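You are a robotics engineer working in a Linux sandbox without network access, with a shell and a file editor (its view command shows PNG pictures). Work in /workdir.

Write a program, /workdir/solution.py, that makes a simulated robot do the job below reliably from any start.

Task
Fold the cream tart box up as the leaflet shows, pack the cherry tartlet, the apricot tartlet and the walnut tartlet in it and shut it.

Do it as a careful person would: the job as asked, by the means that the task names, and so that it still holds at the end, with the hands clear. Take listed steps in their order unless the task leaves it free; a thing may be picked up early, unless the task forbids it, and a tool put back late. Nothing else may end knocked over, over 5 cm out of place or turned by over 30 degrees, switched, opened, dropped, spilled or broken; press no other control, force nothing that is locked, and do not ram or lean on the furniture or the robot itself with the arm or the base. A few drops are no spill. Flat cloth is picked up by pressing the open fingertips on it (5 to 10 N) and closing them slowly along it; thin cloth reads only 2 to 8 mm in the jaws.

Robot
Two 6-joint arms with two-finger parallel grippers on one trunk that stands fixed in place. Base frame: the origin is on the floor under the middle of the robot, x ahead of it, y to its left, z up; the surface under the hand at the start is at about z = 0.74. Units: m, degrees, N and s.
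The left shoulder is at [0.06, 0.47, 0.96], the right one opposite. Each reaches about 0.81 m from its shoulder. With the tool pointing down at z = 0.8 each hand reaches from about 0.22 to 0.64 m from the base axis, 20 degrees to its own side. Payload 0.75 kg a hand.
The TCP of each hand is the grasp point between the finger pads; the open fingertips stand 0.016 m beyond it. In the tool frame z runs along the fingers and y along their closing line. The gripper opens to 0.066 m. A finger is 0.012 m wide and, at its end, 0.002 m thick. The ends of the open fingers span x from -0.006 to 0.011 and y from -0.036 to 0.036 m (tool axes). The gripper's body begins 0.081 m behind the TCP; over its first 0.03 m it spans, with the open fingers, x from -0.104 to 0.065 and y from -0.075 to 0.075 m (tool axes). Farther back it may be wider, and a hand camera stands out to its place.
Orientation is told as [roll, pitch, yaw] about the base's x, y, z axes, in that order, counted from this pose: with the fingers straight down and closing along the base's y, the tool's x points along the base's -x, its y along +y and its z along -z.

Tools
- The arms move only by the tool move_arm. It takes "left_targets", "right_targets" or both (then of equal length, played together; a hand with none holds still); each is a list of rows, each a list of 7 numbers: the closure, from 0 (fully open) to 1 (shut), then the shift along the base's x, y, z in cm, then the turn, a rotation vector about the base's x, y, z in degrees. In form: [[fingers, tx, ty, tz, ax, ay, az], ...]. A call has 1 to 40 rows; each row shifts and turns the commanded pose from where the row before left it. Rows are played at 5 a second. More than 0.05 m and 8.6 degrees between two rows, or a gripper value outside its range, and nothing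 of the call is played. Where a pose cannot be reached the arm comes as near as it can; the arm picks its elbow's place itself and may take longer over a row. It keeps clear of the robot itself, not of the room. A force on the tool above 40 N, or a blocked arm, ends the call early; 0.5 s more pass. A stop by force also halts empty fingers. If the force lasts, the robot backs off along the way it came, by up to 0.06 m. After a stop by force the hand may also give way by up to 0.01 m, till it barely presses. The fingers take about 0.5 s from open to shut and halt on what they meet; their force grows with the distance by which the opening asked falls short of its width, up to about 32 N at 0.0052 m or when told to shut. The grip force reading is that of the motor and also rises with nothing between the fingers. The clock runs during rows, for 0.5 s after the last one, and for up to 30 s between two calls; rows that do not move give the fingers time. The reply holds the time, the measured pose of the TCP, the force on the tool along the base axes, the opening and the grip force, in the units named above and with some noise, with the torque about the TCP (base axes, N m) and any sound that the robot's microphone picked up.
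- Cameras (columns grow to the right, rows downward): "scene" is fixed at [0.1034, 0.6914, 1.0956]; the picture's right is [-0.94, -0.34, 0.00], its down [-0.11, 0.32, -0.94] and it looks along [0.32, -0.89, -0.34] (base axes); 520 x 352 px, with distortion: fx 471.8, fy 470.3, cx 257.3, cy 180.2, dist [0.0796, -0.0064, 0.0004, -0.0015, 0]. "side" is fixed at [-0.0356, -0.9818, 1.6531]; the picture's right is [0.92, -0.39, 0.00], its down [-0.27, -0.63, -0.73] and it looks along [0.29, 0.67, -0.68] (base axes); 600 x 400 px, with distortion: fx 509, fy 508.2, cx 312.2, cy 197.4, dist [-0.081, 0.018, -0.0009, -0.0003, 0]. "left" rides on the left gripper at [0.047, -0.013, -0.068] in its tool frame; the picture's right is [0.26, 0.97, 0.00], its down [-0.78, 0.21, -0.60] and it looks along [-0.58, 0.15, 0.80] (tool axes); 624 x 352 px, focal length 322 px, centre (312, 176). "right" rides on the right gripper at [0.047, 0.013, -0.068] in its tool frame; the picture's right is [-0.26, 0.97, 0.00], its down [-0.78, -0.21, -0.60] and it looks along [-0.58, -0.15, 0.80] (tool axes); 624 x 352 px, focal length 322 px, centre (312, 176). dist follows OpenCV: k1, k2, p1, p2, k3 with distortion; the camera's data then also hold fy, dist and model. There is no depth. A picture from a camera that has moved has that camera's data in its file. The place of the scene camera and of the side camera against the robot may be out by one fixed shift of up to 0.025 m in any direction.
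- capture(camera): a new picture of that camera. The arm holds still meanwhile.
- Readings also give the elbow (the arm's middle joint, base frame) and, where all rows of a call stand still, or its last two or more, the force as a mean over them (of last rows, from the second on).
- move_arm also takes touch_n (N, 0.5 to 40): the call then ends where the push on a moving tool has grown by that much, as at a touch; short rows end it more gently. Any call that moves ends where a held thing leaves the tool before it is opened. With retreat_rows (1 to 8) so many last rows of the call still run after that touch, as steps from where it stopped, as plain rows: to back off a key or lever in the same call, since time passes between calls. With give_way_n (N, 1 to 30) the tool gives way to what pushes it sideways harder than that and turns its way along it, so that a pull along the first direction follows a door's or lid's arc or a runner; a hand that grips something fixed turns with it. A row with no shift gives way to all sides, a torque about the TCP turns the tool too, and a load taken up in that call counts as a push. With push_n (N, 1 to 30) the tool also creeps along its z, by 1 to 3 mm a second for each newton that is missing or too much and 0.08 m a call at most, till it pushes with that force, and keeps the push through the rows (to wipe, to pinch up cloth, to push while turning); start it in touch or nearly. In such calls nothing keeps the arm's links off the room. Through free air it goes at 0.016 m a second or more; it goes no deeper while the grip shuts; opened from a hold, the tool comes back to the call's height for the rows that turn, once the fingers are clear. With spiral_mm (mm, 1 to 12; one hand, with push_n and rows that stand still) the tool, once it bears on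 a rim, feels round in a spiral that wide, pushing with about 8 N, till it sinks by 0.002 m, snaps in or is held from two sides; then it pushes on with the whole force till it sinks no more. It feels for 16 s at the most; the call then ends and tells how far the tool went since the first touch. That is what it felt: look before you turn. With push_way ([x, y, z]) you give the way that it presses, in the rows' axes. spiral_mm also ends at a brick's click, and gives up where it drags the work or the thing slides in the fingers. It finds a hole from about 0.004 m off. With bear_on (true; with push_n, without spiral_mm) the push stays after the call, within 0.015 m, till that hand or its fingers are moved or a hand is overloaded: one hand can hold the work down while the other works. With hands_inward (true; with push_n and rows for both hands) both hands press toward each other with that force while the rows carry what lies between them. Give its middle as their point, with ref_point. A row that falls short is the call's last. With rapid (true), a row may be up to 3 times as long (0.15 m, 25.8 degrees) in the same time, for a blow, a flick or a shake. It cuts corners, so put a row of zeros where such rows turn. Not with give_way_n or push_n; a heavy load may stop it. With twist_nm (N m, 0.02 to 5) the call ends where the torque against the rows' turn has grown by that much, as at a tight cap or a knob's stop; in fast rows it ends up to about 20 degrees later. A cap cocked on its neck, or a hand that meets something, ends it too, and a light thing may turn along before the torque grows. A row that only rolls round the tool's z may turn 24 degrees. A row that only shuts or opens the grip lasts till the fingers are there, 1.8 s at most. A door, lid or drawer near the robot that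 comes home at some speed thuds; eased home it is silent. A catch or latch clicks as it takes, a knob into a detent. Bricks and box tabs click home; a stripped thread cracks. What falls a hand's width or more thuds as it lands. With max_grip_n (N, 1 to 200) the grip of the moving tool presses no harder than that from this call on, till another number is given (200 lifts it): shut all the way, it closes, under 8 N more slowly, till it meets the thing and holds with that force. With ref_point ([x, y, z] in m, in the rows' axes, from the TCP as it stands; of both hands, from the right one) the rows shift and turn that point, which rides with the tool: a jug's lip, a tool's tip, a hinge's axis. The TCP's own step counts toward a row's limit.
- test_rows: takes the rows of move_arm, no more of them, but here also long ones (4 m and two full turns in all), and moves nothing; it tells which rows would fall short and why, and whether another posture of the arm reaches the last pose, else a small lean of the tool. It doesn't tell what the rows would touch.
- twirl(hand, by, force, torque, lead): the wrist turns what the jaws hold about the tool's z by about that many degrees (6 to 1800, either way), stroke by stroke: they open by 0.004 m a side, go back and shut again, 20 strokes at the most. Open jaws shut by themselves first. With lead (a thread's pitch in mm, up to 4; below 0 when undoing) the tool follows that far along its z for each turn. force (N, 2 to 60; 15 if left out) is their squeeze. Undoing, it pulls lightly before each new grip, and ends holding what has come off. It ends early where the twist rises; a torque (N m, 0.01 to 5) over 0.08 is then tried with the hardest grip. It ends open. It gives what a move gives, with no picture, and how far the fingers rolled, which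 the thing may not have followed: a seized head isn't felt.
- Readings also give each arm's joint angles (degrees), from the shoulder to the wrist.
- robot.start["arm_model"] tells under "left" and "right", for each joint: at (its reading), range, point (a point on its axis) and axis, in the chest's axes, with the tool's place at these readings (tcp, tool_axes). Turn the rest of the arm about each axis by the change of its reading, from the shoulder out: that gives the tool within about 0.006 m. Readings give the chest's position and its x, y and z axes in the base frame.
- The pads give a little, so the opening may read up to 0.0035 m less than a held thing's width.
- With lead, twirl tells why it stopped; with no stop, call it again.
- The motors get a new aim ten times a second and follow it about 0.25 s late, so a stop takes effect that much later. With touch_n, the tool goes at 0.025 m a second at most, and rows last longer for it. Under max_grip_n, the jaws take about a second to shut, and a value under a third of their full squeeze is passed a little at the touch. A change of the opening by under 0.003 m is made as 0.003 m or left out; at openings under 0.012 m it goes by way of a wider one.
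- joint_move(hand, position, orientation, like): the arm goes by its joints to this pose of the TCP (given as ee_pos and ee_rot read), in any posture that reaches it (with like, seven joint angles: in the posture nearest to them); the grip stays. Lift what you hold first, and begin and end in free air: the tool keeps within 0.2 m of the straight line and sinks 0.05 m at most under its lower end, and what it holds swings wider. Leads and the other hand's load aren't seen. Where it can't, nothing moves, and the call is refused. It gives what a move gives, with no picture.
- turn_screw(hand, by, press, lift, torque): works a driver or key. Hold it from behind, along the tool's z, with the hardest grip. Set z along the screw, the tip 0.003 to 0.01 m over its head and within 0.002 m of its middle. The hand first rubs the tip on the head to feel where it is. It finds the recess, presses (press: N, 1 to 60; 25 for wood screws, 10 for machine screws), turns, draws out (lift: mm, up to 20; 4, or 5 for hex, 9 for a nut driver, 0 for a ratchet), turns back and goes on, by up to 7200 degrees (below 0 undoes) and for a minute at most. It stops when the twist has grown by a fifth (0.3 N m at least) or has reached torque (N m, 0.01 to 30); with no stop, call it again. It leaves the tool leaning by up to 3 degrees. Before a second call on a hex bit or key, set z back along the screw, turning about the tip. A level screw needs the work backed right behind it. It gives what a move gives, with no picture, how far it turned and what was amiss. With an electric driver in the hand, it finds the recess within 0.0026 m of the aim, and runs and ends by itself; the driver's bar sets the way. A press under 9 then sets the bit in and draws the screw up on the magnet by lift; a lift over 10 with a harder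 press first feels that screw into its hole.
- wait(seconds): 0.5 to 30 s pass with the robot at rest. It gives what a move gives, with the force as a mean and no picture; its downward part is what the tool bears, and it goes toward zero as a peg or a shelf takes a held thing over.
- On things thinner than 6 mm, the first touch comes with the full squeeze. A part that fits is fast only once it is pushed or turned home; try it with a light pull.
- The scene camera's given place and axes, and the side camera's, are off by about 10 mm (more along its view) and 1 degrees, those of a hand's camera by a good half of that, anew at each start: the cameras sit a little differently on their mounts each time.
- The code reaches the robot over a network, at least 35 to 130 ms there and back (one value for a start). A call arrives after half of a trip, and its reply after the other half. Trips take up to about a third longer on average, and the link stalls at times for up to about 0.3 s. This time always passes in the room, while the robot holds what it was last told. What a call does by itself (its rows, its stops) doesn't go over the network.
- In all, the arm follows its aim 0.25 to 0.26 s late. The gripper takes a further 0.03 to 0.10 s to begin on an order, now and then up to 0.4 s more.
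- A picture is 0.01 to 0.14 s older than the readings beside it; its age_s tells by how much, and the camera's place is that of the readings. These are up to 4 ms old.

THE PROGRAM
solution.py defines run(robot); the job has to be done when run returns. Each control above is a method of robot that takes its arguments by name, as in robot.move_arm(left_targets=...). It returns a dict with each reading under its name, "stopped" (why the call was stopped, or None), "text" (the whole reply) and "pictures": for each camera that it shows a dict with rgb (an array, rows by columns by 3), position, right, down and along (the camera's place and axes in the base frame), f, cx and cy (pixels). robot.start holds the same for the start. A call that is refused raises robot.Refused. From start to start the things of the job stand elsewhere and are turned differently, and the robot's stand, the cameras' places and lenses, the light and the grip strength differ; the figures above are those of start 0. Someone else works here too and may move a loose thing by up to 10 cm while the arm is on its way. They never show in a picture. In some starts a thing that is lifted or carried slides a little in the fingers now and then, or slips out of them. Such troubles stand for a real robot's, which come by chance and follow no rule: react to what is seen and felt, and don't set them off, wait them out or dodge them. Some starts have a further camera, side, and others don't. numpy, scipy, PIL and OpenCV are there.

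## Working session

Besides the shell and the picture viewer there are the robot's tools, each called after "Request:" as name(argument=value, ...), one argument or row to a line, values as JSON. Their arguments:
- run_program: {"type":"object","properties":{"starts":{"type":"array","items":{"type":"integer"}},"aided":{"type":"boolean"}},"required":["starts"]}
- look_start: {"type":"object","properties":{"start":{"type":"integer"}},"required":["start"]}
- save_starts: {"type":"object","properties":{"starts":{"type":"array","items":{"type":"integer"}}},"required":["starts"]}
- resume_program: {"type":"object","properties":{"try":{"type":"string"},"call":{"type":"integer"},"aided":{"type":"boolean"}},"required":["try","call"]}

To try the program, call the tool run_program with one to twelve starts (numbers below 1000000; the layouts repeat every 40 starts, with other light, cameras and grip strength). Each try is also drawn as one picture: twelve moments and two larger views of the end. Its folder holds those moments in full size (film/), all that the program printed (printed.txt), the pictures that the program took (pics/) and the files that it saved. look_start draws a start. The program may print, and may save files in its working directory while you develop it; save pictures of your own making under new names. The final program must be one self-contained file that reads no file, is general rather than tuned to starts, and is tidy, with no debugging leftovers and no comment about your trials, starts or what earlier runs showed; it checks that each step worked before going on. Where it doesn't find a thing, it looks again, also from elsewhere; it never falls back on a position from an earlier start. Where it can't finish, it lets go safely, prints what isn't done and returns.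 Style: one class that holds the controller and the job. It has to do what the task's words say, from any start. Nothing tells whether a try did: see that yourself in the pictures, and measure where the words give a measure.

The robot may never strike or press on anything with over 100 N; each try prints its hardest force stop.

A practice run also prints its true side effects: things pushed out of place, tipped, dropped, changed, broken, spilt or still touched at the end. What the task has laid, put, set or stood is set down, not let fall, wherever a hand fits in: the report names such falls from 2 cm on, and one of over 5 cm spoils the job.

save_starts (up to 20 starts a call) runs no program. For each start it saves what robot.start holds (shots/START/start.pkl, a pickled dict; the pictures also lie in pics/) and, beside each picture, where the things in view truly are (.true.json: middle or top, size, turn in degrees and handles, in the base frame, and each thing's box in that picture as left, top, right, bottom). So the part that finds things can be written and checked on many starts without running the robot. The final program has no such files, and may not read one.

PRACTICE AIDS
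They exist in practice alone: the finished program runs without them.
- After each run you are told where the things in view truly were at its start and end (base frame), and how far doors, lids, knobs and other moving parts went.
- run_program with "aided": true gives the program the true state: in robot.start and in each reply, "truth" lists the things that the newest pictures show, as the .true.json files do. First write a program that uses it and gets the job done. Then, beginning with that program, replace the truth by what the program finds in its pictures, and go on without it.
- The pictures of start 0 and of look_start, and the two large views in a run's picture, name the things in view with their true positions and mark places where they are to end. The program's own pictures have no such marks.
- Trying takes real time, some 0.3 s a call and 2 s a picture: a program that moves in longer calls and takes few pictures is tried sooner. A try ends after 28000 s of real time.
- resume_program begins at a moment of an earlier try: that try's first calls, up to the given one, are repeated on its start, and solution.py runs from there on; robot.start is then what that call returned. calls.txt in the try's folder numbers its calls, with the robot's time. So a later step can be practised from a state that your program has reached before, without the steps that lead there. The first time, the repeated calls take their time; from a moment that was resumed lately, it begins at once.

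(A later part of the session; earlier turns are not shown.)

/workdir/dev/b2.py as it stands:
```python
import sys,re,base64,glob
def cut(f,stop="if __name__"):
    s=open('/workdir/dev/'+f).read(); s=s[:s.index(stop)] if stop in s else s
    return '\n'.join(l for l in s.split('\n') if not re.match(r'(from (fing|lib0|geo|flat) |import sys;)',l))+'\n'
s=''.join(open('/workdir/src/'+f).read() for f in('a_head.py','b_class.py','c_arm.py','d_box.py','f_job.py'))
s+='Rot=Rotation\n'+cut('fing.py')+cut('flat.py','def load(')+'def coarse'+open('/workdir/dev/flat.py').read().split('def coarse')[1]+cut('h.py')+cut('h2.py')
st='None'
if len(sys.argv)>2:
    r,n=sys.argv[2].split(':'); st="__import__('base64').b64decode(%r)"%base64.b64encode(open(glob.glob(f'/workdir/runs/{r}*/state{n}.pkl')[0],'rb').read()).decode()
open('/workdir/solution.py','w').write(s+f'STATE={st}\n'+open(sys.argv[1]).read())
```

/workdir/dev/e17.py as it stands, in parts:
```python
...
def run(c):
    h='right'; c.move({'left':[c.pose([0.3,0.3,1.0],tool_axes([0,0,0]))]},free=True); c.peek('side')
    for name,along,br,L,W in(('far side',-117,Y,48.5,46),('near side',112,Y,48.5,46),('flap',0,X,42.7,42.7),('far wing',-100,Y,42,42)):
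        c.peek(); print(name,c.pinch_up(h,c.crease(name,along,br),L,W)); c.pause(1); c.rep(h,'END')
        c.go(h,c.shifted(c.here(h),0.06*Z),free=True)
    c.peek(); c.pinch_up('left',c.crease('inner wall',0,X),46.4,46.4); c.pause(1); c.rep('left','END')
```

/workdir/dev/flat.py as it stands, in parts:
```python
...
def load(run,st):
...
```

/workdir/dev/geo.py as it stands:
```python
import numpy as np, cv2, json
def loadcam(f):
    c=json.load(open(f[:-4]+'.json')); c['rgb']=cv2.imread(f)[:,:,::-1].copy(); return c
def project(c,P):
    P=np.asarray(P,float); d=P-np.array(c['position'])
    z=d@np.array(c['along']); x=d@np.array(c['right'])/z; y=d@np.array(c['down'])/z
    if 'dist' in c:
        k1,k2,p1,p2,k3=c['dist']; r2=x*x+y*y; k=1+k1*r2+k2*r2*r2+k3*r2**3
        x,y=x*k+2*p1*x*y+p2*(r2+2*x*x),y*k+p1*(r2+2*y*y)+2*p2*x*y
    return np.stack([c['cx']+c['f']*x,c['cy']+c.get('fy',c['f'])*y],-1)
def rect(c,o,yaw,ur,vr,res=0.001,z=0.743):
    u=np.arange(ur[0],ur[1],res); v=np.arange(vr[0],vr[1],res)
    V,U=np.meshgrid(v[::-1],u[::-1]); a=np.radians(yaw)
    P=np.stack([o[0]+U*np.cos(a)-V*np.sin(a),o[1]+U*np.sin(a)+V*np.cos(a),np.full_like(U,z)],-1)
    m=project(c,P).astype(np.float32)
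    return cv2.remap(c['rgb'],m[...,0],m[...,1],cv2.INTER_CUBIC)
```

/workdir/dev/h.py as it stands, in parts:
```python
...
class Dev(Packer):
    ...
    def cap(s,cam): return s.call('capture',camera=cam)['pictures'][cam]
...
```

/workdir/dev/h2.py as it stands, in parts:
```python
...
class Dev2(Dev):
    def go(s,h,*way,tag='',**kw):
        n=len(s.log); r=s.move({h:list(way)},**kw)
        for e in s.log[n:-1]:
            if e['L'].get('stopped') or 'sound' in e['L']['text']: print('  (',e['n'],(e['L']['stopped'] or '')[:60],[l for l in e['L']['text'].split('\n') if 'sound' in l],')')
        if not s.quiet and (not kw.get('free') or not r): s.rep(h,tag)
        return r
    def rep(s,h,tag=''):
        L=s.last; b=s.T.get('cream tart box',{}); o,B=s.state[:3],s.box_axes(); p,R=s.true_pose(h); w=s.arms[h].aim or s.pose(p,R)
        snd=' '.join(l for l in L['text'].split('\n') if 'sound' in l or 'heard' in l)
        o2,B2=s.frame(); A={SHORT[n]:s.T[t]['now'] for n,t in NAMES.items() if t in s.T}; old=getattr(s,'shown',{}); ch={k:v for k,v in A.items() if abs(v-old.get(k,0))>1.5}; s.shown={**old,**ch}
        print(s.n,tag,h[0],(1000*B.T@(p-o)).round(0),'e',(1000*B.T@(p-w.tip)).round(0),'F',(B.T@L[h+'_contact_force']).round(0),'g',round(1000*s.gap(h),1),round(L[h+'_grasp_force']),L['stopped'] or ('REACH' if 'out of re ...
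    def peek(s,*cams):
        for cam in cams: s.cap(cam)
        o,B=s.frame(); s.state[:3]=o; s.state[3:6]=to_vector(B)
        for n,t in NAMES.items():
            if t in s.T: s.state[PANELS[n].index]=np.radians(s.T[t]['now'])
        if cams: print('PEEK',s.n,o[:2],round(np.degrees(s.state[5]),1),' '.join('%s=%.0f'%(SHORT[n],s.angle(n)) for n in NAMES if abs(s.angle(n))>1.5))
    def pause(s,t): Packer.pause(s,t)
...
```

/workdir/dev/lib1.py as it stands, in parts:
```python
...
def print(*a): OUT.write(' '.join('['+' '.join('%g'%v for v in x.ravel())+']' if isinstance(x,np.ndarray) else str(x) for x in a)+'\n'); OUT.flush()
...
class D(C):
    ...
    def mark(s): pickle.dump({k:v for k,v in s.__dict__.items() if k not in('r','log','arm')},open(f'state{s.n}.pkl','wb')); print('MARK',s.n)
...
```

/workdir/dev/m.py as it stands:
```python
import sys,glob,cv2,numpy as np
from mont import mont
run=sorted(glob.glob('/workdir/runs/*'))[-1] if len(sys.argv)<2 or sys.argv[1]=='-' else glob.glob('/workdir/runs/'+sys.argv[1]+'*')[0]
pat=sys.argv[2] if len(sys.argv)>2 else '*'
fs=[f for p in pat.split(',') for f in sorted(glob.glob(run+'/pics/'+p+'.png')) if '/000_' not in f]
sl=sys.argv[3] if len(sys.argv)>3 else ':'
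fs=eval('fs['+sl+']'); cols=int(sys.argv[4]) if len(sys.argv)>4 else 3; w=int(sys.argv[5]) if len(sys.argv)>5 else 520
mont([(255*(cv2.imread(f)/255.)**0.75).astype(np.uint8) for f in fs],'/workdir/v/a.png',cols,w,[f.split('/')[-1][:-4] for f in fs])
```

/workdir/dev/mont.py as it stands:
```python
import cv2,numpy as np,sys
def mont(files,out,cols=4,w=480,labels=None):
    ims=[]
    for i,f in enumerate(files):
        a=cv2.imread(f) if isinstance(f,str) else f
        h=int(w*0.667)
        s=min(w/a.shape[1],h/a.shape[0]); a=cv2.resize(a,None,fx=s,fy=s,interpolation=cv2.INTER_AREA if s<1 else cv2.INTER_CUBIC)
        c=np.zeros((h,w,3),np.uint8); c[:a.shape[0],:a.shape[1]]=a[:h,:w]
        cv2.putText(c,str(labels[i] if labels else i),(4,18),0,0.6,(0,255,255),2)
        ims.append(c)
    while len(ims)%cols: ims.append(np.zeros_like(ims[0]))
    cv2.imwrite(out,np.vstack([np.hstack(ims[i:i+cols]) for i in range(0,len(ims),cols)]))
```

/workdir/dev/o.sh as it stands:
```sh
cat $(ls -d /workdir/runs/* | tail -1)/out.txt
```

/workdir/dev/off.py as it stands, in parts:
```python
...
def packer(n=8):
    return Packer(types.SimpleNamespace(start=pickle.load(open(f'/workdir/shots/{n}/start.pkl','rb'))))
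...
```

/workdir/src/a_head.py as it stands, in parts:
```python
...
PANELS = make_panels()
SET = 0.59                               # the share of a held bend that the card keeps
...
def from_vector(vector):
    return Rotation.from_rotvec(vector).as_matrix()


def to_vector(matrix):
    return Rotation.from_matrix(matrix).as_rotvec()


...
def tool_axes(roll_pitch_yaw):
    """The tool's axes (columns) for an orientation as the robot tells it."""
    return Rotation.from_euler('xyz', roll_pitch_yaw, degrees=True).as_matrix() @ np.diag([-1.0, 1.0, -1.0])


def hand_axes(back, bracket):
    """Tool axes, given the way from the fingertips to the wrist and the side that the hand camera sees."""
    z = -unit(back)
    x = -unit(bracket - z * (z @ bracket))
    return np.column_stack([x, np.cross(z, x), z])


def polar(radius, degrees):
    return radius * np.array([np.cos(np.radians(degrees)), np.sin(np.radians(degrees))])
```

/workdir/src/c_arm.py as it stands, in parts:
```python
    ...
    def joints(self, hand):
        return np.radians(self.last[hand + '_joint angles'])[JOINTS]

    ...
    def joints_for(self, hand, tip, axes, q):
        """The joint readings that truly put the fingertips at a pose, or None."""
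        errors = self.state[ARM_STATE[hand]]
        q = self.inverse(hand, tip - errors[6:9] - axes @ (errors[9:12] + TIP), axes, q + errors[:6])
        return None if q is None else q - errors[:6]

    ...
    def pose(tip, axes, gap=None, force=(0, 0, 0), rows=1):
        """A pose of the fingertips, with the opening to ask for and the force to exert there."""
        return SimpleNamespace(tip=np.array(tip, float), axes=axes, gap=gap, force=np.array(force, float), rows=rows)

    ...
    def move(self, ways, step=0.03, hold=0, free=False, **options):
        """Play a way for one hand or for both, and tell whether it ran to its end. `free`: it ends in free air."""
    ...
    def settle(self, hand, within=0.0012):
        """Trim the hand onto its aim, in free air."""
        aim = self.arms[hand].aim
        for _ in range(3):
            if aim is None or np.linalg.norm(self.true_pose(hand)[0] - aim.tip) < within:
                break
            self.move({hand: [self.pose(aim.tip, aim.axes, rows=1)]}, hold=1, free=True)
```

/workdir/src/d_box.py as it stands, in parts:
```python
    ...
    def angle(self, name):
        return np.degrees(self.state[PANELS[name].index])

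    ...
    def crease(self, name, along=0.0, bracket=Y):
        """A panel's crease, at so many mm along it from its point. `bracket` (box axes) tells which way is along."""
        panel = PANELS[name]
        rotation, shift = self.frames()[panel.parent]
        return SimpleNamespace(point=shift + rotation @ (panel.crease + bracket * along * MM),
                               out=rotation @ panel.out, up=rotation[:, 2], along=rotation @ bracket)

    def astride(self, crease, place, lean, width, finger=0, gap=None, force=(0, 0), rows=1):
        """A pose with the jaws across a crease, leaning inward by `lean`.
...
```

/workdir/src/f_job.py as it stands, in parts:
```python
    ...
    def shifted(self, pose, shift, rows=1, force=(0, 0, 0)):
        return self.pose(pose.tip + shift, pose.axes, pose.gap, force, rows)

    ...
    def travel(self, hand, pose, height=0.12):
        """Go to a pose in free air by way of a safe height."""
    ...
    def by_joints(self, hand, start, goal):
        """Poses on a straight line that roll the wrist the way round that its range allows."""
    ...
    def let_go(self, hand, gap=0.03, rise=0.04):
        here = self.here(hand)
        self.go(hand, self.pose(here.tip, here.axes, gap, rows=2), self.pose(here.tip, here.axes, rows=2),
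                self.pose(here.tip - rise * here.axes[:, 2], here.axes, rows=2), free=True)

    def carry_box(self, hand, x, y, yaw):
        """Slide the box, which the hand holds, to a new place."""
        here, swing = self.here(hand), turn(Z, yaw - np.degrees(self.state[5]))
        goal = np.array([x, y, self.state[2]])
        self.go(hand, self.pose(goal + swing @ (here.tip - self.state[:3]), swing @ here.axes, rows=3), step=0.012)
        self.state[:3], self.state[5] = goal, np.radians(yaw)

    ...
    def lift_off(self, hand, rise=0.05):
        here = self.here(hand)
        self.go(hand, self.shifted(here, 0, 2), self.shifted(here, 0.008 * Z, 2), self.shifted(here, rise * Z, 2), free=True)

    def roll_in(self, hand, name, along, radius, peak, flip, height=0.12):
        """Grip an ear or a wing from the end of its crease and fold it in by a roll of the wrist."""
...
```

```bash
cd /workdir; sh dev/o.sh
```

```text
177  l [0 90 18] e [0 2 -1] F [-5 12 3] g 8.4 26   | [-1 1 1]  WT=74 IW=106
    [90.0, 74.3, 106.0] [0.318, -0.052, 0.793]
178  l [0 91 17] e [0 2 -2] F [4 -7 6] g 8.4 26   | [-1 1 1]  
    [89.9, 74.3, 106.0] [0.318, -0.052, 0.793]
179  l [0 90 18] e [0 2 -1] F [2 -1 6] g 8.4 26   | [-1 1 1]  
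    [89.9, 74.4, 105.9] [0.318, -0.052, 0.793]
180  l [0 91 17] e [0 2 -2] F [3 -4 26] g 8.4 26   | [-1 1 1]  WT=76 IW=104
    [89.9, 76.5, 103.8] [0.318, -0.052, 0.793]
181  l [0 90 18] e [0 2 -2] F [2 -4 20] g 8.4 26   | [-1 1 1]  
    [89.8, 77.3, 103.0] [0.318, -0.052, 0.793]
MARK 181
182  l [-1 80 15] e [-1 2 -5] F [-3 6 2] g 30.4 0   | [-1 1 1]  WT=79 IW=100
    [89.5, 79.0, 100.0] [0.318, -0.052, 0.793]
MARK 183
MARK 183
```

```bash
cd /workdir; python3 - <<'E'
import pickle,glob,collections
K=collections.Counter()
for f in sorted(glob.glob('runs/*/log.pkl')):
    try: log=pickle.load(open(f,'rb'))
    except Exception as e: continue
    for e in log:
        if not isinstance(e,dict) or 'L' not in e: continue
        for k in e['L']:
            K[k]+=1
        t=e['L'].get('text','')
        for w in('click','sound','heard','thud'):
            if w in t: print(f,e['n'],[l for l in t.split('\n') if w in l])
print(K)
E
cat > dev/e39.py <<'E'
@guard
def run(c):
    c.peek(); cr=c.crease('front wall',0,X); h='left'
    def O(v,z,lean,w,f=(0,0),gap=None,rows=3): return c.astride(cr,(v,z),lean,w,0,gap,f,rows)
    def A(): print('   ',[c.T[k]['now'] for k in('front wall','wall top','inner wall')],c.T['inner wall']['pivot'],[(k,v) for k,v in c.last.items() if not k.startswith(('left','right','chest','truth','text','pict'))])
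    c.go(h,O(-4,70,0,30),O(-4,62,-10,0),hold=1,free=True); c.go(h,O(-5,57,-10,0),hold=1,free=True); c.settle(h); c.rep(h)
    for f in(3,12,22,32): c.go(h,O(-5,52,-10,0,(0,-f)),hold=2); A()
    c.mark(); c.go(h,O(-5,60,-10,0),hold=3); A(); c.cap(h); c.mark()
E
python3 dev/b2.py dev/e39.py 061:183; ls v; ls shots/8/pics
```

```text
Counter({'stopped': 1634, 'text': 1634, 'truth': 1634, 'clock': 1430, 'left_ee_pos': 1430, 'left_ee_rot': 1430, 'left_contact_force': 1430, 'left_ft_torque': 1430, 'left_finger_gap': 1430, 'left_grasp_force': 1430, 'left_joint angles': 1430, 'left_elbow': 1430, 'right_ee_pos': 1430, 'right_ee_rot': 1430, 'right_contact_force': 1430, 'right_ft_torque': 1430, 'right_finger_gap': 1430, 'right_grasp_force': 1430, 'right_joint angles': 1430, 'right_elbow': 1430, 'chest position': 1430, 'chest axes': 1430, "right joints allow a turn about the tool's z of": 946, "left joints allow a turn about the tool's z of": 397, 'left_mean force': 391, 'right_mean force': 391, 'taken': 240, 'arm_model': 65, 'stops so far': 18, 'right hand out of reach, approached as far as the arm can': 5, 'stopped in row 6 (right hand)': 1, 'stopped in row 18 (right hand)': 1, 'stopped in row 3 (right hand)': 1, 'stopped in row 11 (right hand)': 1, 'stopped in row 2 (left hand)': 1, 'stopped in row 3 (left hand)': 1})
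a.png
b.png
000_left.json
000_left.png
000_left.true.json
000_right.json
000_right.png
000_right.true.json
000_scene.json
000_scene.png
000_scene.true.json
000_side.json
000_side.png
000_side.true.json
```

Request:
resume_program(
  try="061_start8",
  call=183,
  aided=true,
)

```text
start 8: the program ran to its end; ended at 398 s after 10 calls; force stops 0; side effects: tart box is still touched; picture: runs/062_start8/film.png
truly, at the start (base frame, m): cream tart box middle [0.391, -0.061, 0.741], turned 169.0 degrees; cherry tartlet middle [0.416, 0.274, 0.754], turned -110.0 degrees; cream tart box inside top [0.391, -0.063, 0.743], turned 169.0 degrees; apricot tartlet middle [0.492, 0.242, 0.754], turned -70.0 degrees; walnut tartlet middle [0.567, 0.21, 0.754], turned -30.0 degrees; cream tart box right side middle [0.271, -0.039, 0.741], turned to 0.0 degrees (shut 90.0, open 0.0); cream tart box back wall middle [0.37, -0.176, 0.741], turned to -0.0 degrees (shut 90.0, open 0.0); black baking tray middle [0.492, 0.242, 0.746], turned -110.0 degrees; cream tart box right back ear middle [0.25, -0.153, 0.741], turned to 0.0 degrees (shut 90.0, open 0.0); cream tart box inner wall middle [0.423, 0.109, 0.741], turned to 0.0 degrees (shut 90.0, open 0.0); cream tart box front wall middle [0.413, 0.054, 0.741], turned to -0.0 degrees (shut 90.0, open 0.0); cream tart box right front ear middle [0.292, 0.077, 0.741], turned to -0.0 degrees (shut 90.0, open 0.0); cream tart box left side middle [0.512, -0.083, 0.741], turned to 0.0 degrees (shut 90.0, open 0.0); cream tart box wall top middle [0.418, 0.082, 0.741], turned to -0.0 degrees (shut 90.0, open 0.0); cream tart box left back ear middle [0.491, -0.198, 0.741], turned to 0.0 degrees (shut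 90.0, open 0.0); cream tart box lid middle [0.35, -0.285, 0.741], turned to 0.0 degrees (shut 90.0, open 0.0)
truly, at the end (base frame, m): cream tart box middle [0.322, -0.137, 0.741], turned -177.0 degrees; cream tart box inside top [0.322, -0.138, 0.743], turned -177.0 degrees; apricot tartlet middle [0.492, 0.242, 0.754], turned -70.0 degrees; walnut tartlet middle [0.567, 0.21, 0.754], turned -30.0 degrees; cream tart box wall top middle [0.318, -0.048, 0.792], turned to 85.0 degrees (shut 90.0, open 0.0); cream tart box inner wall middle [0.318, -0.052, 0.768], turned to 94.2 degrees (shut 90.0, open 0.0); cream tart box front wall middle [0.318, -0.045, 0.767], turned to 89.4 degrees (shut 90.0, open 0.0); cream tart box back wall middle [0.327, -0.253, 0.741], turned to 0.0 degrees (shut 90.0, open 0.0); cream tart box left back ear middle [0.396, -0.223, 0.767], turned to 86.6 degrees (shut 90.0, open 0.0); cream tart box right back ear middle [0.256, -0.23, 0.767], turned to 86.4 degrees (shut 90.0, open 0.0); cream tart box left side middle [0.42, -0.132, 0.767], turned to 88.9 degrees (shut 90.0, open 0.0); cream tart box right side middle [0.224, -0.141, 0.767], turned to 88.9 degrees (shut 90.0, open 0.0); cream tart box lid middle [0.332, -0.365, 0.741], turned to -0.0 degrees (shut 90.0, open 0.0); cream tart box left lid wing middle [0.445, -0.363, 0.742], turned to 0.4 degrees (shut 90.0, open 0.0); cream tart box right lid wing middle [0.22, -0.373, 0.742], turned to 0.1 degrees (shut 90.0, open 0.0); cream tart box lid flap middle [0.337, -0.472, 0.742], turned to 0.0 degrees (shut 90.0, open 0.0)
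truly, parts that move: cream tart box right side turns from 90 (shut) to 0 (open) degrees: 0 at the start, 0 to 88.9 on the way, 88.9 at the end; cream tart box back wall turns from 90 (shut) to 0 (open) degrees: -0 at the start, -0 to 0.3 on the way, 0 at the end; cream tart box right back ear turns from 90 (shut) to 0 (open) degrees: 0 at the start, 0 to 86.4 on the way, 86.4 at the end; cream tart box inner wall turns from 90 (shut) to 0 (open) degrees: 0 at the start, 0 to 108.7 on the way, 94.2 at the end; cream tart box front wall turns from 90 (shut) to 0 (open) degrees: -0 at the start, -0 to 90 on the way, 89.4 at the end; cream tart box right front ear turns from 90 (shut) to 0 (open) degrees: -0 at the start, -0 to -0 on the way, -0 at the end; cream tart box left side turns from 90 (shut) to 0 (open) degrees: 0 at the start, 0 to 88.9 on the way, 88.9 at the end; cream tart box wall top turns from 90 (shut) to 0 (open) degrees: -0 at the start, -0 to 85 on the way, 85 at the end
```

```bash
cd /workdir; sh dev/o.sh
```

```text
187  l [1 86 59] e [1 0 0] F [-3 7 1] g 0.0 23   | [0 0 0]  
188  l [1 88 53] e [1 1 -1] F [0 1 6] g 0.0 23  heard: click, click | [0 0 0]  
    [89.5, 80.5, 98.6] [0.318, -0.052, 0.793] [('stopped', None), ('clock', 391.9), ('heard', 'click, click')]
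189  l [0 88 52] e [0 1 -2] F [-1 3 12] g 0.0 23   | [0 0 0]  
    [90.0, 80.5, 98.5] [0.318, -0.052, 0.793] [('stopped', None), ('clock', 393.4)]
190  l [0 88 52] e [0 2 -2] F [5 -10 12] g 0.0 23   | [0 0 0]  WT=81
    [89.4, 80.6, 98.5] [0.318, -0.052, 0.793] [('stopped', None), ('clock', 395.0)]
191  l [1 88 52] e [1 2 -1] F [1 0 26] g 0.0 24   | [0 0 0]  WT=84 IW=95
    [89.4, 84.5, 94.6] [0.318, -0.052, 0.792] [('stopped', None), ('clock', 396.6)]
MARK 191
192  l [1 88 62] e [1 1 1] F [1 0 -3] g 0.0 23   | [0 0 0]  
    [89.4, 85.0, 94.2] [0.318, -0.052, 0.792] [('stopped', None), ('clock', 398.3)]
MARK 193
MARK 193
```

```bash
cd /workdir; cat dev/off.py; cat dev/lay2.py | head -60; python3 -c "
import pickle;s=pickle.load(open('shots/8/start.pkl','rb'));print(s['arm_model']['right'])"
```

```text
import pickle,types,numpy as np,glob
src=''.join(open(f).read() for f in sorted(glob.glob('/workdir/src/*.py')))
exec(src)
np.set_printoptions(suppress=True,linewidth=200,precision=3)
def packer(n=8):
    return Packer(types.SimpleNamespace(start=pickle.load(open(f'/workdir/shots/{n}/start.pkl','rb'))))
def seed(c,h,p):
    a=c.arms[h]; d=p.tip-a.points[0]; hd=np.arctan2(d[1],d[0]); R=p.axes
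    tilt=Rotation.align_vectors([R[:,2]],[-Z])[0]; lv=tilt.inv().as_matrix()@R
    return hd,(np.arctan2(-lv[1,0],-lv[0,0])-hd+np.pi)%(2*np.pi)-np.pi
def margin(c,h,poses):
    m=99; q=None; lim=c.arms[h].limits
    for p in poses:
        if q is None:
            hd,roll=seed(c,h,p); q=np.array([hd*(1 if h=='right' else -1),0.7,1.5,0,0.8,-roll*(1 if h=='right' else -1)])
        q=c.joints_for(h,p.tip,p.axes,q)
        if q is None: return -1
        m=min(m,np.degrees(np.minimum(q-lim[:,0],lim[:,1]-q)).min(),np.degrees(q[2])-20)
    return m
import sys; sys.path.insert(0,'dev')
from geo import *
from mont import mont
ims=[];L=[int(a) for a in sys.argv[1:]]
for s in L:
    c=loadcam(f'shots/{s}/pics/000_side.png'); im=rect(c,(0,0),0,(0.0,0.8),(-0.7,0.5),0.003,0.741)[:,:,::-1].copy(); im=(255*(im/255.)**0.7).astype(np.uint8)
    for x in np.arange(0.1,0.8,0.1): cv2.line(im,(0,int((0.8-x)/0.003)),(12,int((0.8-x)/0.003)),(0,0,255))
    cv2.line(im,(0,int(0.62/0.003)),(400,int(0.62/0.003)),(0,255,0)); ims.append(im)
mont(ims,'v/a.png',4,400,[str(s) for s in L])
{'at': [54.43, 27.85, 0.01, 61.66, -0.05, 91.93, 53.98], 'range': [[-175.0, 175.0], [-104.0, 70.0], [0.0, 0.0], [2.0, 178.0], [-175.0, 175.0], [-105.0, 126.0], [-175.0, 175.0]], 'point': [[0.06, -0.47, -0.048], [0.06, -0.47, 0.0], [0.06, -0.47, 0.0], [0.1722, -0.3132, 0.2374], [0.2885, -0.1505, 0.2391], [0.3467, -0.0692, 0.24], [0.3452, -0.0714, 0.1353]], 'axis': [[0.0, 0.0, 1.0], [-0.8134, 0.5817, 0.0], [0.0, 0.0, 0.0], [-0.8134, 0.5817, 0.0], [0.5817, 0.8134, 0.0085], [-0.8134, 0.5817, -0.0009], [-0.014, -0.021, -0.9997]], 'slides': [False, False, False, False, False, False, False], 'tcp': [0.344, -0.0734, 0.0403], 'tool_axes': [[-0.9999, -0.0068, 0.0133], [-0.0071, 0.9998, -0.0209], [-0.0132, -0.021, -0.9997]]}
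```

```bash
cd /workdir; cat > /tmp/t.py <<'E'
import sys; sys.path.insert(0,'dev')
from off import *
c=packer()
def setbox(x,y,yaw,**A):
    c.state[:20]=0; c.state[:3]=x,y,.74; c.state[5]=np.radians(yaw)
    for k,v in A.items(): c.state[PANELS[k.replace('_',' ')].index]=np.radians(v)
def path(h,poses):
    home=c.pose([0.33,-0.3,1.0],tool_axes([0,0,0])); q=c.joints_for(h,home.tip,home.axes,c.joints(h)); out=[]; b=home
    for p in c.by_joints(h,home,poses[0])+poses:
        sw=to_vector(p.axes@b.axes.T)
        for s in np.linspace(0.1,1,10):
            q=c.joints_for(h,b.tip+s*(p.tip-b.tip),from_vector(s*sw)@b.axes,q)
            if q is None: return out[4:]+[None]
        b=p; out.append(np.degrees(q).round(0))
    return out[4:]
for x,y,yaw in((.33,-.1,0),(.35,-.08,0),(.33,-.13,0),(.33,-.1,15)):
  for bw in(35,53):
    setbox(x,y,yaw,back_wall=bw)
    for name in('near wing','far wing'):
      for flip in(1,-1):
        cr=c.crease(name,135,-Y); pl=np.column_stack([cr.out,cr.up])
        P=[c.pose(cr.point+0.03*pl@polar(1,a),hand_axes(cr.along,flip*pl@polar(1,a))) for a in(0,70,140)]
        P=[c.shifted(P[0],0.04*cr.along)]+P
        r=path('right',P); print(x,y,yaw,bw,name,flip,r[0],r[-1])
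E
python3 /tmp/t.py
```

```text
0.33 -0.1 0 35 near wing 1 None None
0.33 -0.1 0 35 near wing -1 [-29.  -4. 157.  50.  70. -66.] [-12.   3. 152.  64.  63.  77.]
0.33 -0.1 0 35 far wing 1 [-12.  27. 107.  56.  74. -42.] None
0.33 -0.1 0 35 far wing -1 None None
0.33 -0.1 0 53 near wing 1 None None
0.33 -0.1 0 53 near wing -1 [  5. -31. 152.  42.  63. -16.] [ 14. -16. 146.  49.  51. 122.]
0.33 -0.1 0 53 far wing 1 [  2.  15. 104.  41.  67. -17.] [   9.    7.  118.   45.   57. -157.]
0.33 -0.1 0 53 far wing -1 None None
0.35 -0.08 0 35 near wing 1 None None
0.35 -0.08 0 35 near wing -1 [-20.  -2. 156.  56.  67. -63.] [ -5.   5. 149.  68.  61.  80.]
0.35 -0.08 0 35 far wing 1 [ -9.  29. 103.  58.  73. -39.] None
0.35 -0.08 0 35 far wing -1 None None
0.35 -0.08 0 53 near wing 1 None None
0.35 -0.08 0 53 near wing -1 [ 11. -26. 149.  44.  58. -14.] [ 18. -11. 142.  50.  49. 124.]
0.35 -0.08 0 53 far wing 1 [  5.  18.  98.  41.  67. -13.] [  12.   11.  113.   45.   57. -154.]
0.35 -0.08 0 53 far wing -1 None None
0.33 -0.13 0 35 near wing 1 None None
0.33 -0.13 0 35 near wing -1 [-37.  -1. 154.  43.  73. -68.] [-20.   4. 151.  57.  67.  76.]
0.33 -0.13 0 35 far wing 1 [-16.  28. 105.  54.  77. -44.] None
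0.33 -0.13 0 35 far wing -1 None None
0.33 -0.13 0 53 near wing 1 None None
0.33 -0.13 0 53 near wing -1 [ -6. -31. 152.  40.  69. -24.] [  6. -17. 147.  46.  56. 117.]
0.33 -0.13 0 53 far wing 1 [ -2.  15. 104.  40.  69. -20.] [   4.    7.  119.   44.   60. -161.]
0.33 -0.13 0 53 far wing -1 None None
0.33 -0.1 15 35 near wing 1 None None
0.33 -0.1 15 35 near wing -1 [-20.  12. 134.  43.  78. -62.] [ -8.  16. 130.  52.  73.  83.]
0.33 -0.1 15 35 far wing 1 [ -4.  43.  76.  51.  88. -34.] None
0.33 -0.1 15 35 far wing -1 None None
0.33 -0.1 15 53 near wing 1 None None
0.33 -0.1 15 53 near wing -1 [ -1. -11. 136.  38.  71. -34.] [  9.  -1. 131.  42.  63. 110.]
0.33 -0.1 15 53 far wing 1 [  7.  31.  78.  37.  80. -18.] [  11.   21.   98.   40.   69. -161.]
0.33 -0.1 15 53 far wing -1 None None
```

```bash
cd /workdir; cat > dev/e40.py <<'E'
@guard
def run(c):
    c.peek(); h='left'
    def S(lean,gap,up=0,f=0,rows=3): return c.astride(c.crease('front wall',0,X),polar(26,90+lean)+(-3,up),lean,0,0,gap,(0,-f),rows)
    c.go(h,S(0,40,40),S(0,40),hold=1,free=True); c.go(h,S(0,0),hold=2,max_grip_n=200)
    c.lift_off('right',0.1)
    c.carry_box(h,0.33,-0.1,0); c.peek()
    cr=c.crease('back wall',0,X)
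    def R(p,lean=-45,f=(0,0),rows=3): return c.astride(cr,p,lean,66,1,None,f,rows)
    c.travel('right',R((285,20)),0.12); c.mark()
    c.go(h,S(-20,None,2,0,5),hold=2); c.cap('side'); c.rep(h); print(c.T['lid flap']['centre'])
    c.go('right',R((238,18)),hold=1)
    c.move({h:[S(0,None,0,5,8)],'right':[R(polar(240,12),rows=8)]}); c.rep('right')
    for a in(30,50,70,80,90): c.go('right',R(polar(240,a)+polar(2,a-90),np.interp(a,[30,90],[-45,-25]),polar(1,a+90),4))
    c.pause(8); c.cap('side'); c.go('right',R(polar(240,70),-35),R(polar(240,50),-40),R(polar(240,45),-45),R(polar(290,45),-45)); c.peek('side'); c.mark()
    for name,flip in(('far wing',1),('near wing',-1)):
        if not c.roll_in('right',name,130,30,138,flip,0.25): return
        c.peek('side'); c.mark()
E
python3 dev/b2.py dev/e40.py 062:193
```

```text
(no output)
```

Request:
resume_program(
  try="062_start8",
  call=193,
  aided=true,
)

```text
start 8: the program ran to its end; ended at 440 s after 21 calls; force stops 0; side effects: tart box front is still touched; tart box inner is still touched; tart box left dust is still touched; picture: runs/063_start8/film.png
truly, at the start (base frame, m): cream tart box middle [0.391, -0.061, 0.741], turned 169.0 degrees; cherry tartlet middle [0.416, 0.274, 0.754], turned -110.0 degrees; cream tart box inside top [0.391, -0.063, 0.743], turned 169.0 degrees; apricot tartlet middle [0.492, 0.242, 0.754], turned -70.0 degrees; walnut tartlet middle [0.567, 0.21, 0.754], turned -30.0 degrees; cream tart box right side middle [0.271, -0.039, 0.741], turned to 0.0 degrees (shut 90.0, open 0.0); cream tart box back wall middle [0.37, -0.176, 0.741], turned to -0.0 degrees (shut 90.0, open 0.0); black baking tray middle [0.492, 0.242, 0.746], turned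 -110.0 degrees; cream tart box right back ear middle [0.25, -0.153, 0.741], turned to 0.0 degrees (shut 90.0, open 0.0); cream tart box inner wall middle [0.423, 0.109, 0.741], turned to 0.0 degrees (shut 90.0, open 0.0); cream tart box front wall middle [0.413, 0.054, 0.741], turned to -0.0 degrees (shut 90.0, open 0.0); cream tart box right front ear middle [0.292, 0.077, 0.741], turned to -0.0 degrees (shut 90.0, open 0.0); cream tart box left side middle [0.512, -0.083, 0.741], turned to 0.0 degrees (shut 90.0, open 0.0); cream tart box wall top middle [0.418, 0.082, 0.741], turned to -0.0 degrees (shut 90.0, open 0.0); cream tart box left back ear middle [0.491, -0.198, 0.741], turned to 0.0 degrees (shut 90.0, open 0.0); cream tart box lid middle [0.35, -0.285, 0.741], turned to 0.0 degrees (shut 90.0, open 0.0)
truly, at the end (base frame, m): cream tart box middle [0.33, -0.101, 0.741], turned -179.0 degrees; cream tart box inside top [0.33, -0.102, 0.743], turned -179.0 degrees; apricot tartlet middle [0.492, 0.242, 0.754], turned -70.0 degrees; walnut tartlet middle [0.567, 0.21, 0.754], turned -30.0 degrees; cream tart box wall top middle [0.329, -0.012, 0.792], turned to 85.5 degrees (shut 90.0, open 0.0); cream tart box inner wall middle [0.329, -0.016, 0.767], turned to 95.0 degrees (shut 90.0, open 0.0); cream tart box front wall middle [0.329, -0.009, 0.767], turned to 89.5 degrees (shut 90.0, open 0.0); cream tart box left lid wing middle [0.445, -0.311, 0.815], turned to 0.1 degrees (shut 90.0, open 0.0); cream tart box left side middle [0.428, -0.1, 0.767], turned to 89.0 degrees (shut 90.0, open 0.0); cream tart box right side middle [0.232, -0.102, 0.767], turned to 89.0 degrees (shut 90.0, open 0.0); cream tart box lid flap middle [0.333, -0.4, 0.869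], turned to 1.4 degrees (shut 90.0, open 0.0); cream tart box lid middle [0.332, -0.309, 0.813], turned to -0.8 degrees (shut 90.0, open 0.0); cream tart box left back ear middle [0.401, -0.19, 0.767], turned to 87.0 degrees (shut 90.0, open 0.0); cream tart box right back ear middle [0.261, -0.191, 0.767], turned to 86.8 degrees (shut 90.0, open 0.0); cream tart box back wall middle [0.331, -0.214, 0.755], turned to 31.9 degrees (shut 90.0, open 0.0); cream tart box right lid wing middle [0.22, -0.313, 0.815], turned to 0.1 degrees (shut 90.0, open 0.0)
truly, parts that move: cream tart box right side turns from 90 (shut) to 0 (open) degrees: 0 at the start, 0 to 89 on the way, 89 at the end; cream tart box back wall turns from 90 (shut) to 0 (open) degrees: -0 at the start, -0.1 to 80.8 on the way, 31.9 at the end; cream tart box right back ear turns from 90 (shut) to 0 (open) degrees: 0 at the start, 0 to 88.9 on the way, 86.8 at the end; cream tart box inner wall turns from 90 (shut) to 0 (open) degrees: 0 at the start, 0 to 100 on the way, 95 at the end; cream tart box front wall turns from 90 (shut) to 0 (open) degrees: -0 at the start, -0 to 90.5 on the way, 89.5 at the end; cream tart box right front ear turns from 90 (shut) to 0 (open) degrees: -0 at the start, -0 to -0 on the way, -0 at the end; cream tart box left side turns from 90 (shut) to 0 (open) degrees: 0 at the start, 0 to 89 on the way, 89 at the end; cream tart box wall top turns from 90 (shut) to 0 (open) degrees: -0 at the start, -0 to 85.8 on the way, 85.5 at the end
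```

```bash
cd /workdir; sh dev/o.sh; python3 dev/m.py - '*' ':' 2 600
```

```text
195  l [1 90 25] e [1 1 -3] F [-2 5 -2] g 8.4 33   | [0 0 0]  
197  l [14 125 26] e [0 0 -1] F [4 -8 -3] g 8.4 33   | [10 36 -3]  
MARK 198
199  l [-1 98 25] e [-1 0 -3] F [3 -6 -3] g 8.4 33   | [-3 5 -1] 19 IW=96 LID=-9
200  l [-1 98 25] e [-1 0 -3] F [3 -6 -3] g 8.4 33   | [-3 5 -1] 19 
[0.323, -0.426, 0.802]
201  r [0 -307 41] e [0 0 -2] F [3 -1 -3] g 65.7 0   | [-2 6 0] 18 
202  r [-1 -302 74] e [-1 1 0] F [3 -1 -3] g 65.9 0   | [0 0 0]  LID=7
203  r [1 -275 145] e [1 2 2] F [-2 0 -5] g 65.9 0   | [0 0 1] 1 FW=90 LID=14 FL=2
204  r [0 -219 205] e [0 3 1] F [0 0 -4] g 65.9 0   | [0 0 1] 1 
205  r [0 -145 245] e [0 2 1] F [-4 -3 -3] g 65.9 0   | [0 0 1] 2 IW=95
206  r [-2 -105 253] e [-2 1 0] F [-4 -4 -1] g 65.9 1   | [0 0 1] 1 
207  r [-2 -63 255] e [-2 0 0] F [-3 -4 -2] g 65.9 0   | [0 0 1] 1 BW=79 LID=12
210  r [0 -274 230] e [0 -1 1] F [0 1 -3] g 65.7 0   | [0 0 1]  BW=33 LID=-1
PEEK 211 [0.33 -0.101] 0.8 FW=90 WT=86 IW=95 BW=33 fs=89 ffe=90 fbe=87 ns=89 nfe=90 nbe=87
MARK 211
214  r [124 -244 97] e [1 0 0] F [-3 -1 1] g 1.9 32   | [0 0 0]  
"solution.py", line 726, in run
    try: f(c)
         ~^^^
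  File "solution.py", line 749, in run
    if not c.roll_in('right',name,130,30,138,flip,0.25): return
           ~~~~~~~~~^^^^^^^^^^^^^^^^^^^^^^^^^^^^^^^^^^^
  File "solution.py", line 501, in roll_in
    self.go(hand, *[at(angle, None) for angle in np.arange(start + 6, peak, 6)], at(peak, None))
    ~~~~~~~^^^^^^^^^^^^^^^^^^^^^^^^^^^^^^^^^^^^^^^^^^^^^^^^^^^^^^^^^^^^^^^^^^^^^^^^^^^^^^^^^^^^^
  File "solution.py", line 706, in go
    n=len(s.log); r=s.move({h:list(way)},**kw)
                    ~~~~~~^^^^^^^^^^^^^^^^^^^^
  File "solution.py", line 269, in move
    plans = {hand: self.plan(hand, way, step) for hand, way in ways.items()}
                   ~~~~~~~~~^^^^^^^^^^^^^^^^^
  File "solution.py", line 229, in plan
    raise Failed('the %s arm cannot reach there' % hand)
<run_path>.Failed: the right arm cannot reach there

MARK 214
```

View /workdir/v/a.png

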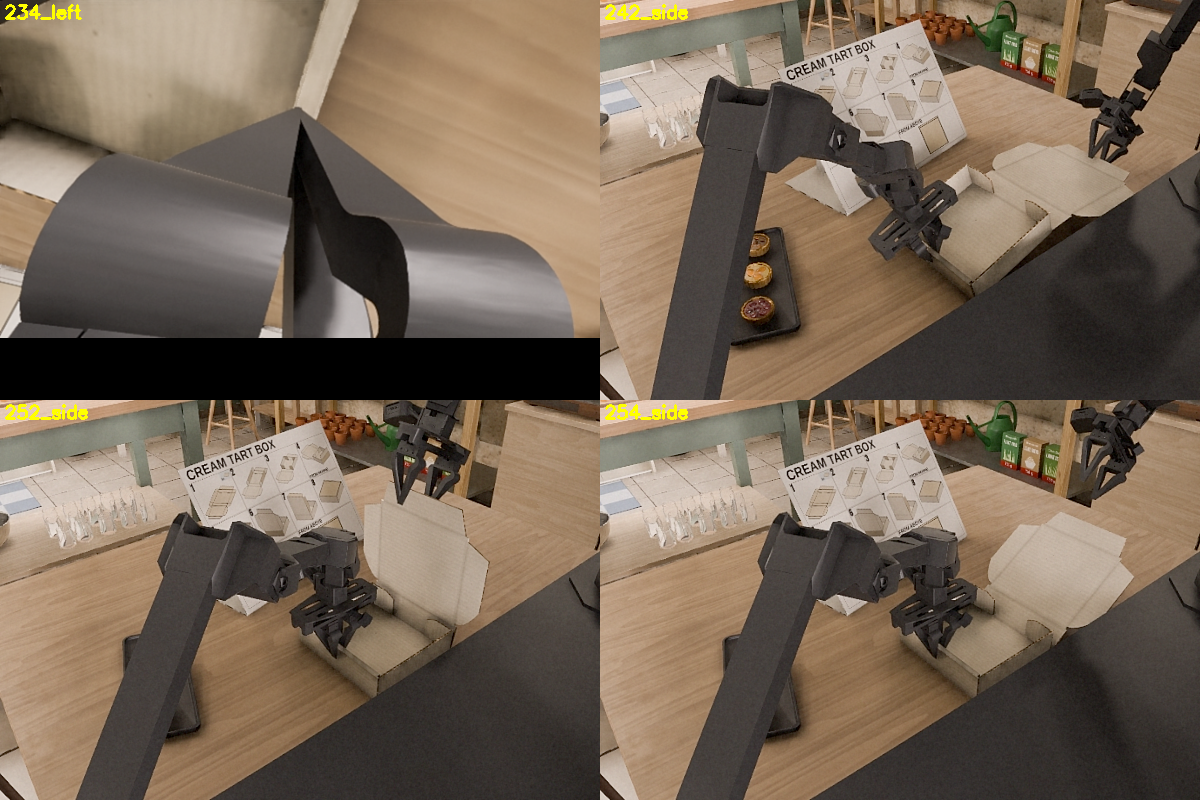

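```bash
cd /workdir; cat > dev/e41.py <<'E'
BW=PANELS['back wall'].index
def fold(c,hand,name,at,peak,bw,height):
    b0=c.angle('back wall')+c.angle('lid')*0.78; start=c.angle(name)
    def pose(a,gap,b,rows=1):
        c.state[BW]=np.radians(b); c.state[PANELS['lid'].index]=0; p=at(a); p.gap=gap; p.rows=rows; return p
    ready=pose(start,0.045,b0,3)
    c.travel(hand,c.shifted(ready,-0.045*ready.axes[:,2]),height); c.go(hand,ready,hold=1,free=True); c.cap(hand)
    c.go(hand,pose(start,0.0005,b0,3),hold=2,max_grip_n=25)
    A=np.linspace(start,peak,20)[1:]
    for part in(A[:6],A[6:13],A[13:]): c.go(hand,*[pose(a,None,np.interp(a,[0,70],[b0,bw])) for a in part])
    c.pause(8); c.cap('side'); c.rep(hand)
    c.go(hand,*[pose(a,None,b) for a,b in zip(np.linspace(peak,SET*peak,11)[1:],np.linspace(bw,b0,10))])
    c.let_go(hand,0.02); c.peek('side'); c.mark()
@guard
def run(c):
    h='left'
    def S(lean,gap,up=0,f=0,rows=3): return c.astride(c.crease('front wall',0,X),polar(26,90+lean)+(-3,up),lean,0,0,gap,(0,-f),rows)
    cr=c.crease('back wall',0,X)
    def R(p,lean=-45,f=(0,0),rows=3): return c.astride(cr,p,lean,66,1,None,f,rows)
    c.go(h,S(-20,None,2,0,5),hold=2)
    c.go('right',R((238,18)),hold=1)
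    c.move({h:[S(0,None,0,5,8)],'right':[R(polar(240,12),rows=8)]})
    c.go('right',*[R(polar(240,a)+polar(2,a-90),np.interp(a,[30,90],[-45,-25]),polar(1,a+90),3) for a in(30,50,70,85,100)])
    c.pause(8); c.go('right',R(polar(240,70),-35),R(polar(240,50),-40),R(polar(240,35),-45),R(polar(290,35),-45)); c.peek('side'); c.mark()
    for name,flip in(('far wing',1),('near wing',-1)):
        def at(a):
            k=c.crease(name,130,-Y); w=np.column_stack([k.out,k.up])@polar(1,a); return c.pose(k.point+0.03*w,hand_axes(k.along,flip*w))
        fold(c,'right',name,at,138,56,0.22)
    def at(a): return c.astride(c.crease('flap',0,X),polar(20,a),a-90,0)
    fold(c,'right','flap',at,120,24,0.22)
E
python3 dev/b2.py dev/e41.py 063:198
```

```text
(no output)
```

Request:
resume_program(
  try="063_start8",
  call=198,
  aided=true,
)

```text
start 8: the program ran to its end; ended at 518 s after 43 calls; force stops 0; side effects: tart box front is still touched; tart box inner is still touched; picture: runs/064_start8/film.png
truly, at the start (base frame, m): cream tart box middle [0.391, -0.061, 0.741], turned 169.0 degrees; cherry tartlet middle [0.416, 0.274, 0.754], turned -110.0 degrees; cream tart box inside top [0.391, -0.063, 0.743], turned 169.0 degrees; apricot tartlet middle [0.492, 0.242, 0.754], turned -70.0 degrees; walnut tartlet middle [0.567, 0.21, 0.754], turned -30.0 degrees; cream tart box right side middle [0.271, -0.039, 0.741], turned to 0.0 degrees (shut 90.0, open 0.0); cream tart box back wall middle [0.37, -0.176, 0.741], turned to -0.0 degrees (shut 90.0, open 0.0); black baking tray middle [0.492, 0.242, 0.746], turned -110.0 degrees; cream tart box right back ear middle [0.25, -0.153, 0.741], turned to 0.0 degrees (shut 90.0, open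 0.0); cream tart box inner wall middle [0.423, 0.109, 0.741], turned to 0.0 degrees (shut 90.0, open 0.0); cream tart box front wall middle [0.413, 0.054, 0.741], turned to -0.0 degrees (shut 90.0, open 0.0); cream tart box right front ear middle [0.292, 0.077, 0.741], turned to -0.0 degrees (shut 90.0, open 0.0); cream tart box left side middle [0.512, -0.083, 0.741], turned to 0.0 degrees (shut 90.0, open 0.0); cream tart box wall top middle [0.418, 0.082, 0.741], turned to -0.0 degrees (shut 90.0, open 0.0); cream tart box left back ear middle [0.491, -0.198, 0.741], turned to 0.0 degrees (shut 90.0, open 0.0); cream tart box lid middle [0.35, -0.285, 0.741], turned to 0.0 degrees (shut 90.0, open 0.0)
truly, at the end (base frame, m): cream tart box middle [0.335, -0.1, 0.741], turned -179.0 degrees; cream tart box inside top [0.335, -0.102, 0.743], turned -179.0 degrees; apricot tartlet middle [0.492, 0.242, 0.754], turned -70.0 degrees; cream tart box wall top middle [0.334, -0.011, 0.792], turned to 85.5 degrees (shut 90.0, open 0.0); cream tart box inner wall middle [0.334, -0.015, 0.767], turned to 95.1 degrees (shut 90.0, open 0.0); cream tart box front wall middle [0.333, -0.008, 0.767], turned to 89.6 degrees (shut 90.0, open 0.0); cream tart box lid flap middle [0.339, -0.37, 0.888], turned to 70.5 degrees (shut 90.0, open 0.0); cream tart box left side middle [0.433, -0.098, 0.767], turned to 89.0 degrees (shut 90.0, open 0.0); cream tart box lid middle [0.338, -0.304, 0.819], turned to -0.8 degrees (shut 90.0, open 0.0); cream tart box right side middle [0.237, -0.101, 0.767], turned to 89.0 degrees (shut 90.0, open 0.0); cream tart box left lid wing middle [0.435, -0.294, 0.837], turned to 79.1 degrees (shut 90.0, open 0.0); cream tart box right lid wing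 middle [0.24, -0.297, 0.837], turned to 75.9 degrees (shut 90.0, open 0.0); cream tart box left back ear middle [0.406, -0.188, 0.767], turned to 86.9 degrees (shut 90.0, open 0.0); cream tart box right back ear middle [0.266, -0.191, 0.767], turned to 86.8 degrees (shut 90.0, open 0.0); cream tart box back wall middle [0.337, -0.212, 0.756], turned to 35.1 degrees (shut 90.0, open 0.0); black baking tray middle [0.492, 0.242, 0.746], turned -110.0 degrees
truly, parts that move: cream tart box right side turns from 90 (shut) to 0 (open) degrees: 0 at the start, 0 to 89 on the way, 89 at the end; cream tart box back wall turns from 90 (shut) to 0 (open) degrees: -0 at the start, -11.4 to 90.5 on the way, 35.1 at the end; cream tart box right back ear turns from 90 (shut) to 0 (open) degrees: 0 at the start, 0 to 90 on the way, 86.8 at the end; cream tart box inner wall turns from 90 (shut) to 0 (open) degrees: 0 at the start, 0 to 96.5 on the way, 95.1 at the end; cream tart box front wall turns from 90 (shut) to 0 (open) degrees: -0 at the start, -0 to 90.5 on the way, 89.6 at the end; cream tart box right front ear turns from 90 (shut) to 0 (open) degrees: -0 at the start, -0 to -0 on the way, -0 at the end; cream tart box left side turns from 90 (shut) to 0 (open) degrees: 0 at the start, 0 to 89 on the way, 89 at the end; cream tart box wall top turns from 90 (shut) to 0 (open) degrees: -0 at the start, -0 to 85.7 on the way, 85.5 at the end
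```

```bash
cd /workdir; sh dev/o.sh; python3 dev/m.py - '*' '-9:' 3 500
```

```text
199  l [-1 98 25] e [-1 1 -3] F [4 -6 -4] g 8.4 33   | [-3 5 -1] 19 IW=96 BW=-11 LID=-9
200  r [0 -307 41] e [0 0 -1] F [2 -3 -2] g 65.7 0   | [-2 6 0] 18 
202  r [0 -21 254] e [0 1 2] F [-4 -5 -1] g 65.9 1   | [0 0 0] 1 BW=90 LID=11 FL=2 fbe=90 nbe=90
204  r [1 -305 193] e [1 1 2] F [0 1 -3] g 65.7 0   | [0 0 1]  BW=39 LID=-0 fbe=87 nbe=87
PEEK 205 [0.33 -0.101] 0.8 FW=90 WT=86 IW=95 BW=39 fs=89 ffe=90 fbe=87 ns=89 nfe=90 nbe=87
MARK 205
209  r [125 -232 115] e [2 0 0] F [-6 -1 1] g 1.9 32   | [0 0 0]  
210  r [116 -192 153] e [2 1 1] F [2 1 -3] g 1.9 32   | [0 0 0]  BW=47 LID=2 fw=42
211  r [91 -167 169] e [0 0 1] F [6 1 -1] g 1.9 33   | [1 0 0]  BW=52 LID=3 fw=93
212  r [73 -178 162] e [3 -3 0] F [6 2 -3] g 2.1 32   | [3 0 1]  LID=0 FL=-24 fw=134
214  r [73 -179 162] e [2 -3 0] F [6 1 -2] g 2.1 33   | [3 0 1]  
215  r [98 -214 139] e [1 -1 1] F [-4 0 1] g 1.7 33   | [1 -1 0]  BW=38 LID=-2 FL=-11 fw=82
PEEK 217 [0.331 -0.102] 1.1 FW=90 WT=86 IW=95 BW=38 LID=-2 FL=-11 fs=89 ffe=90 fbe=87 fw=79 ns=89 nfe=90 nbe=87
MARK 217
221  r [-124 -236 108] e [-1 1 0] F [1 -2 0] g 2.1 33   | [0 0 0]  BW=36 fw=79
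222  r [-116 -194 151] e [-1 1 0] F [-2 -2 -2] g 1.9 33   | [0 0 0]  BW=47 LID=2 nw=42
223  r [-93 -167 168] e [-2 1 0] F [-6 -3 2] g 1.7 33   | [1 1 1]  BW=54 nw=93
224  r [-79 -177 158] e [-8 -2 -4] F [-9 -7 1] g 3.2 33   | [3 5 -1]  BW=62 LID=-14 FL=-21 nw=128
226  r [-78 -178 157] e [-7 -3 -5] F [-7 -5 -2] g 3.4 33   | [4 5 -1]  
227  r [-96 -220 132] e [1 -1 -1] F [1 0 0] g 1.9 32   | [5 3 0] 1 FW=90 BW=38 LID=-8 FL=-11 nw=81
PEEK 229 [0.336 -0.099] 0.8 FW=90 WT=86 IW=95 BW=37 LID=-3 FL=-11 fs=89 ffe=90 fbe=87 fw=79 ns=89 nfe=90 nbe=87 nw=76
MARK 229
233  r [2 -293 137] e [2 -1 0] F [-1 -3 3] g 1.9 34   | [0 0 0]  LID=-3 nw=76
234  r [0 -293 133] e [0 0 2] F [-1 0 -2] g 1.9 32   | [-1 0 0]  LID=-1 FL=28
235  r [0 -291 113] e [0 -1 1] F [-2 -4 1] g 1.9 32   | [-1 0 0]  FL=78
236  r [1 -281 104] e [1 -2 0] F [-2 -4 2] g 1.7 32   | [-1 -1 0]  BW=24 FL=120
238  r [2 -280 104] e [2 -2 1] F [-4 -4 2] g 1.7 33   | [-1 -1 0]  
239  r [1 -270 149] e [1 -2 1] F [5 2 0] g 1.7 32   | [-1 -1 0]  FL=72
PEEK 241 [0.335 -0.1] 1.1 FW=90 WT=86 IW=95 BW=24 FL=70 fs=89 ffe=90 fbe=87 fw=79 ns=89 nfe=90 nbe=87 nw=76
MARK 241
MARK 241
```

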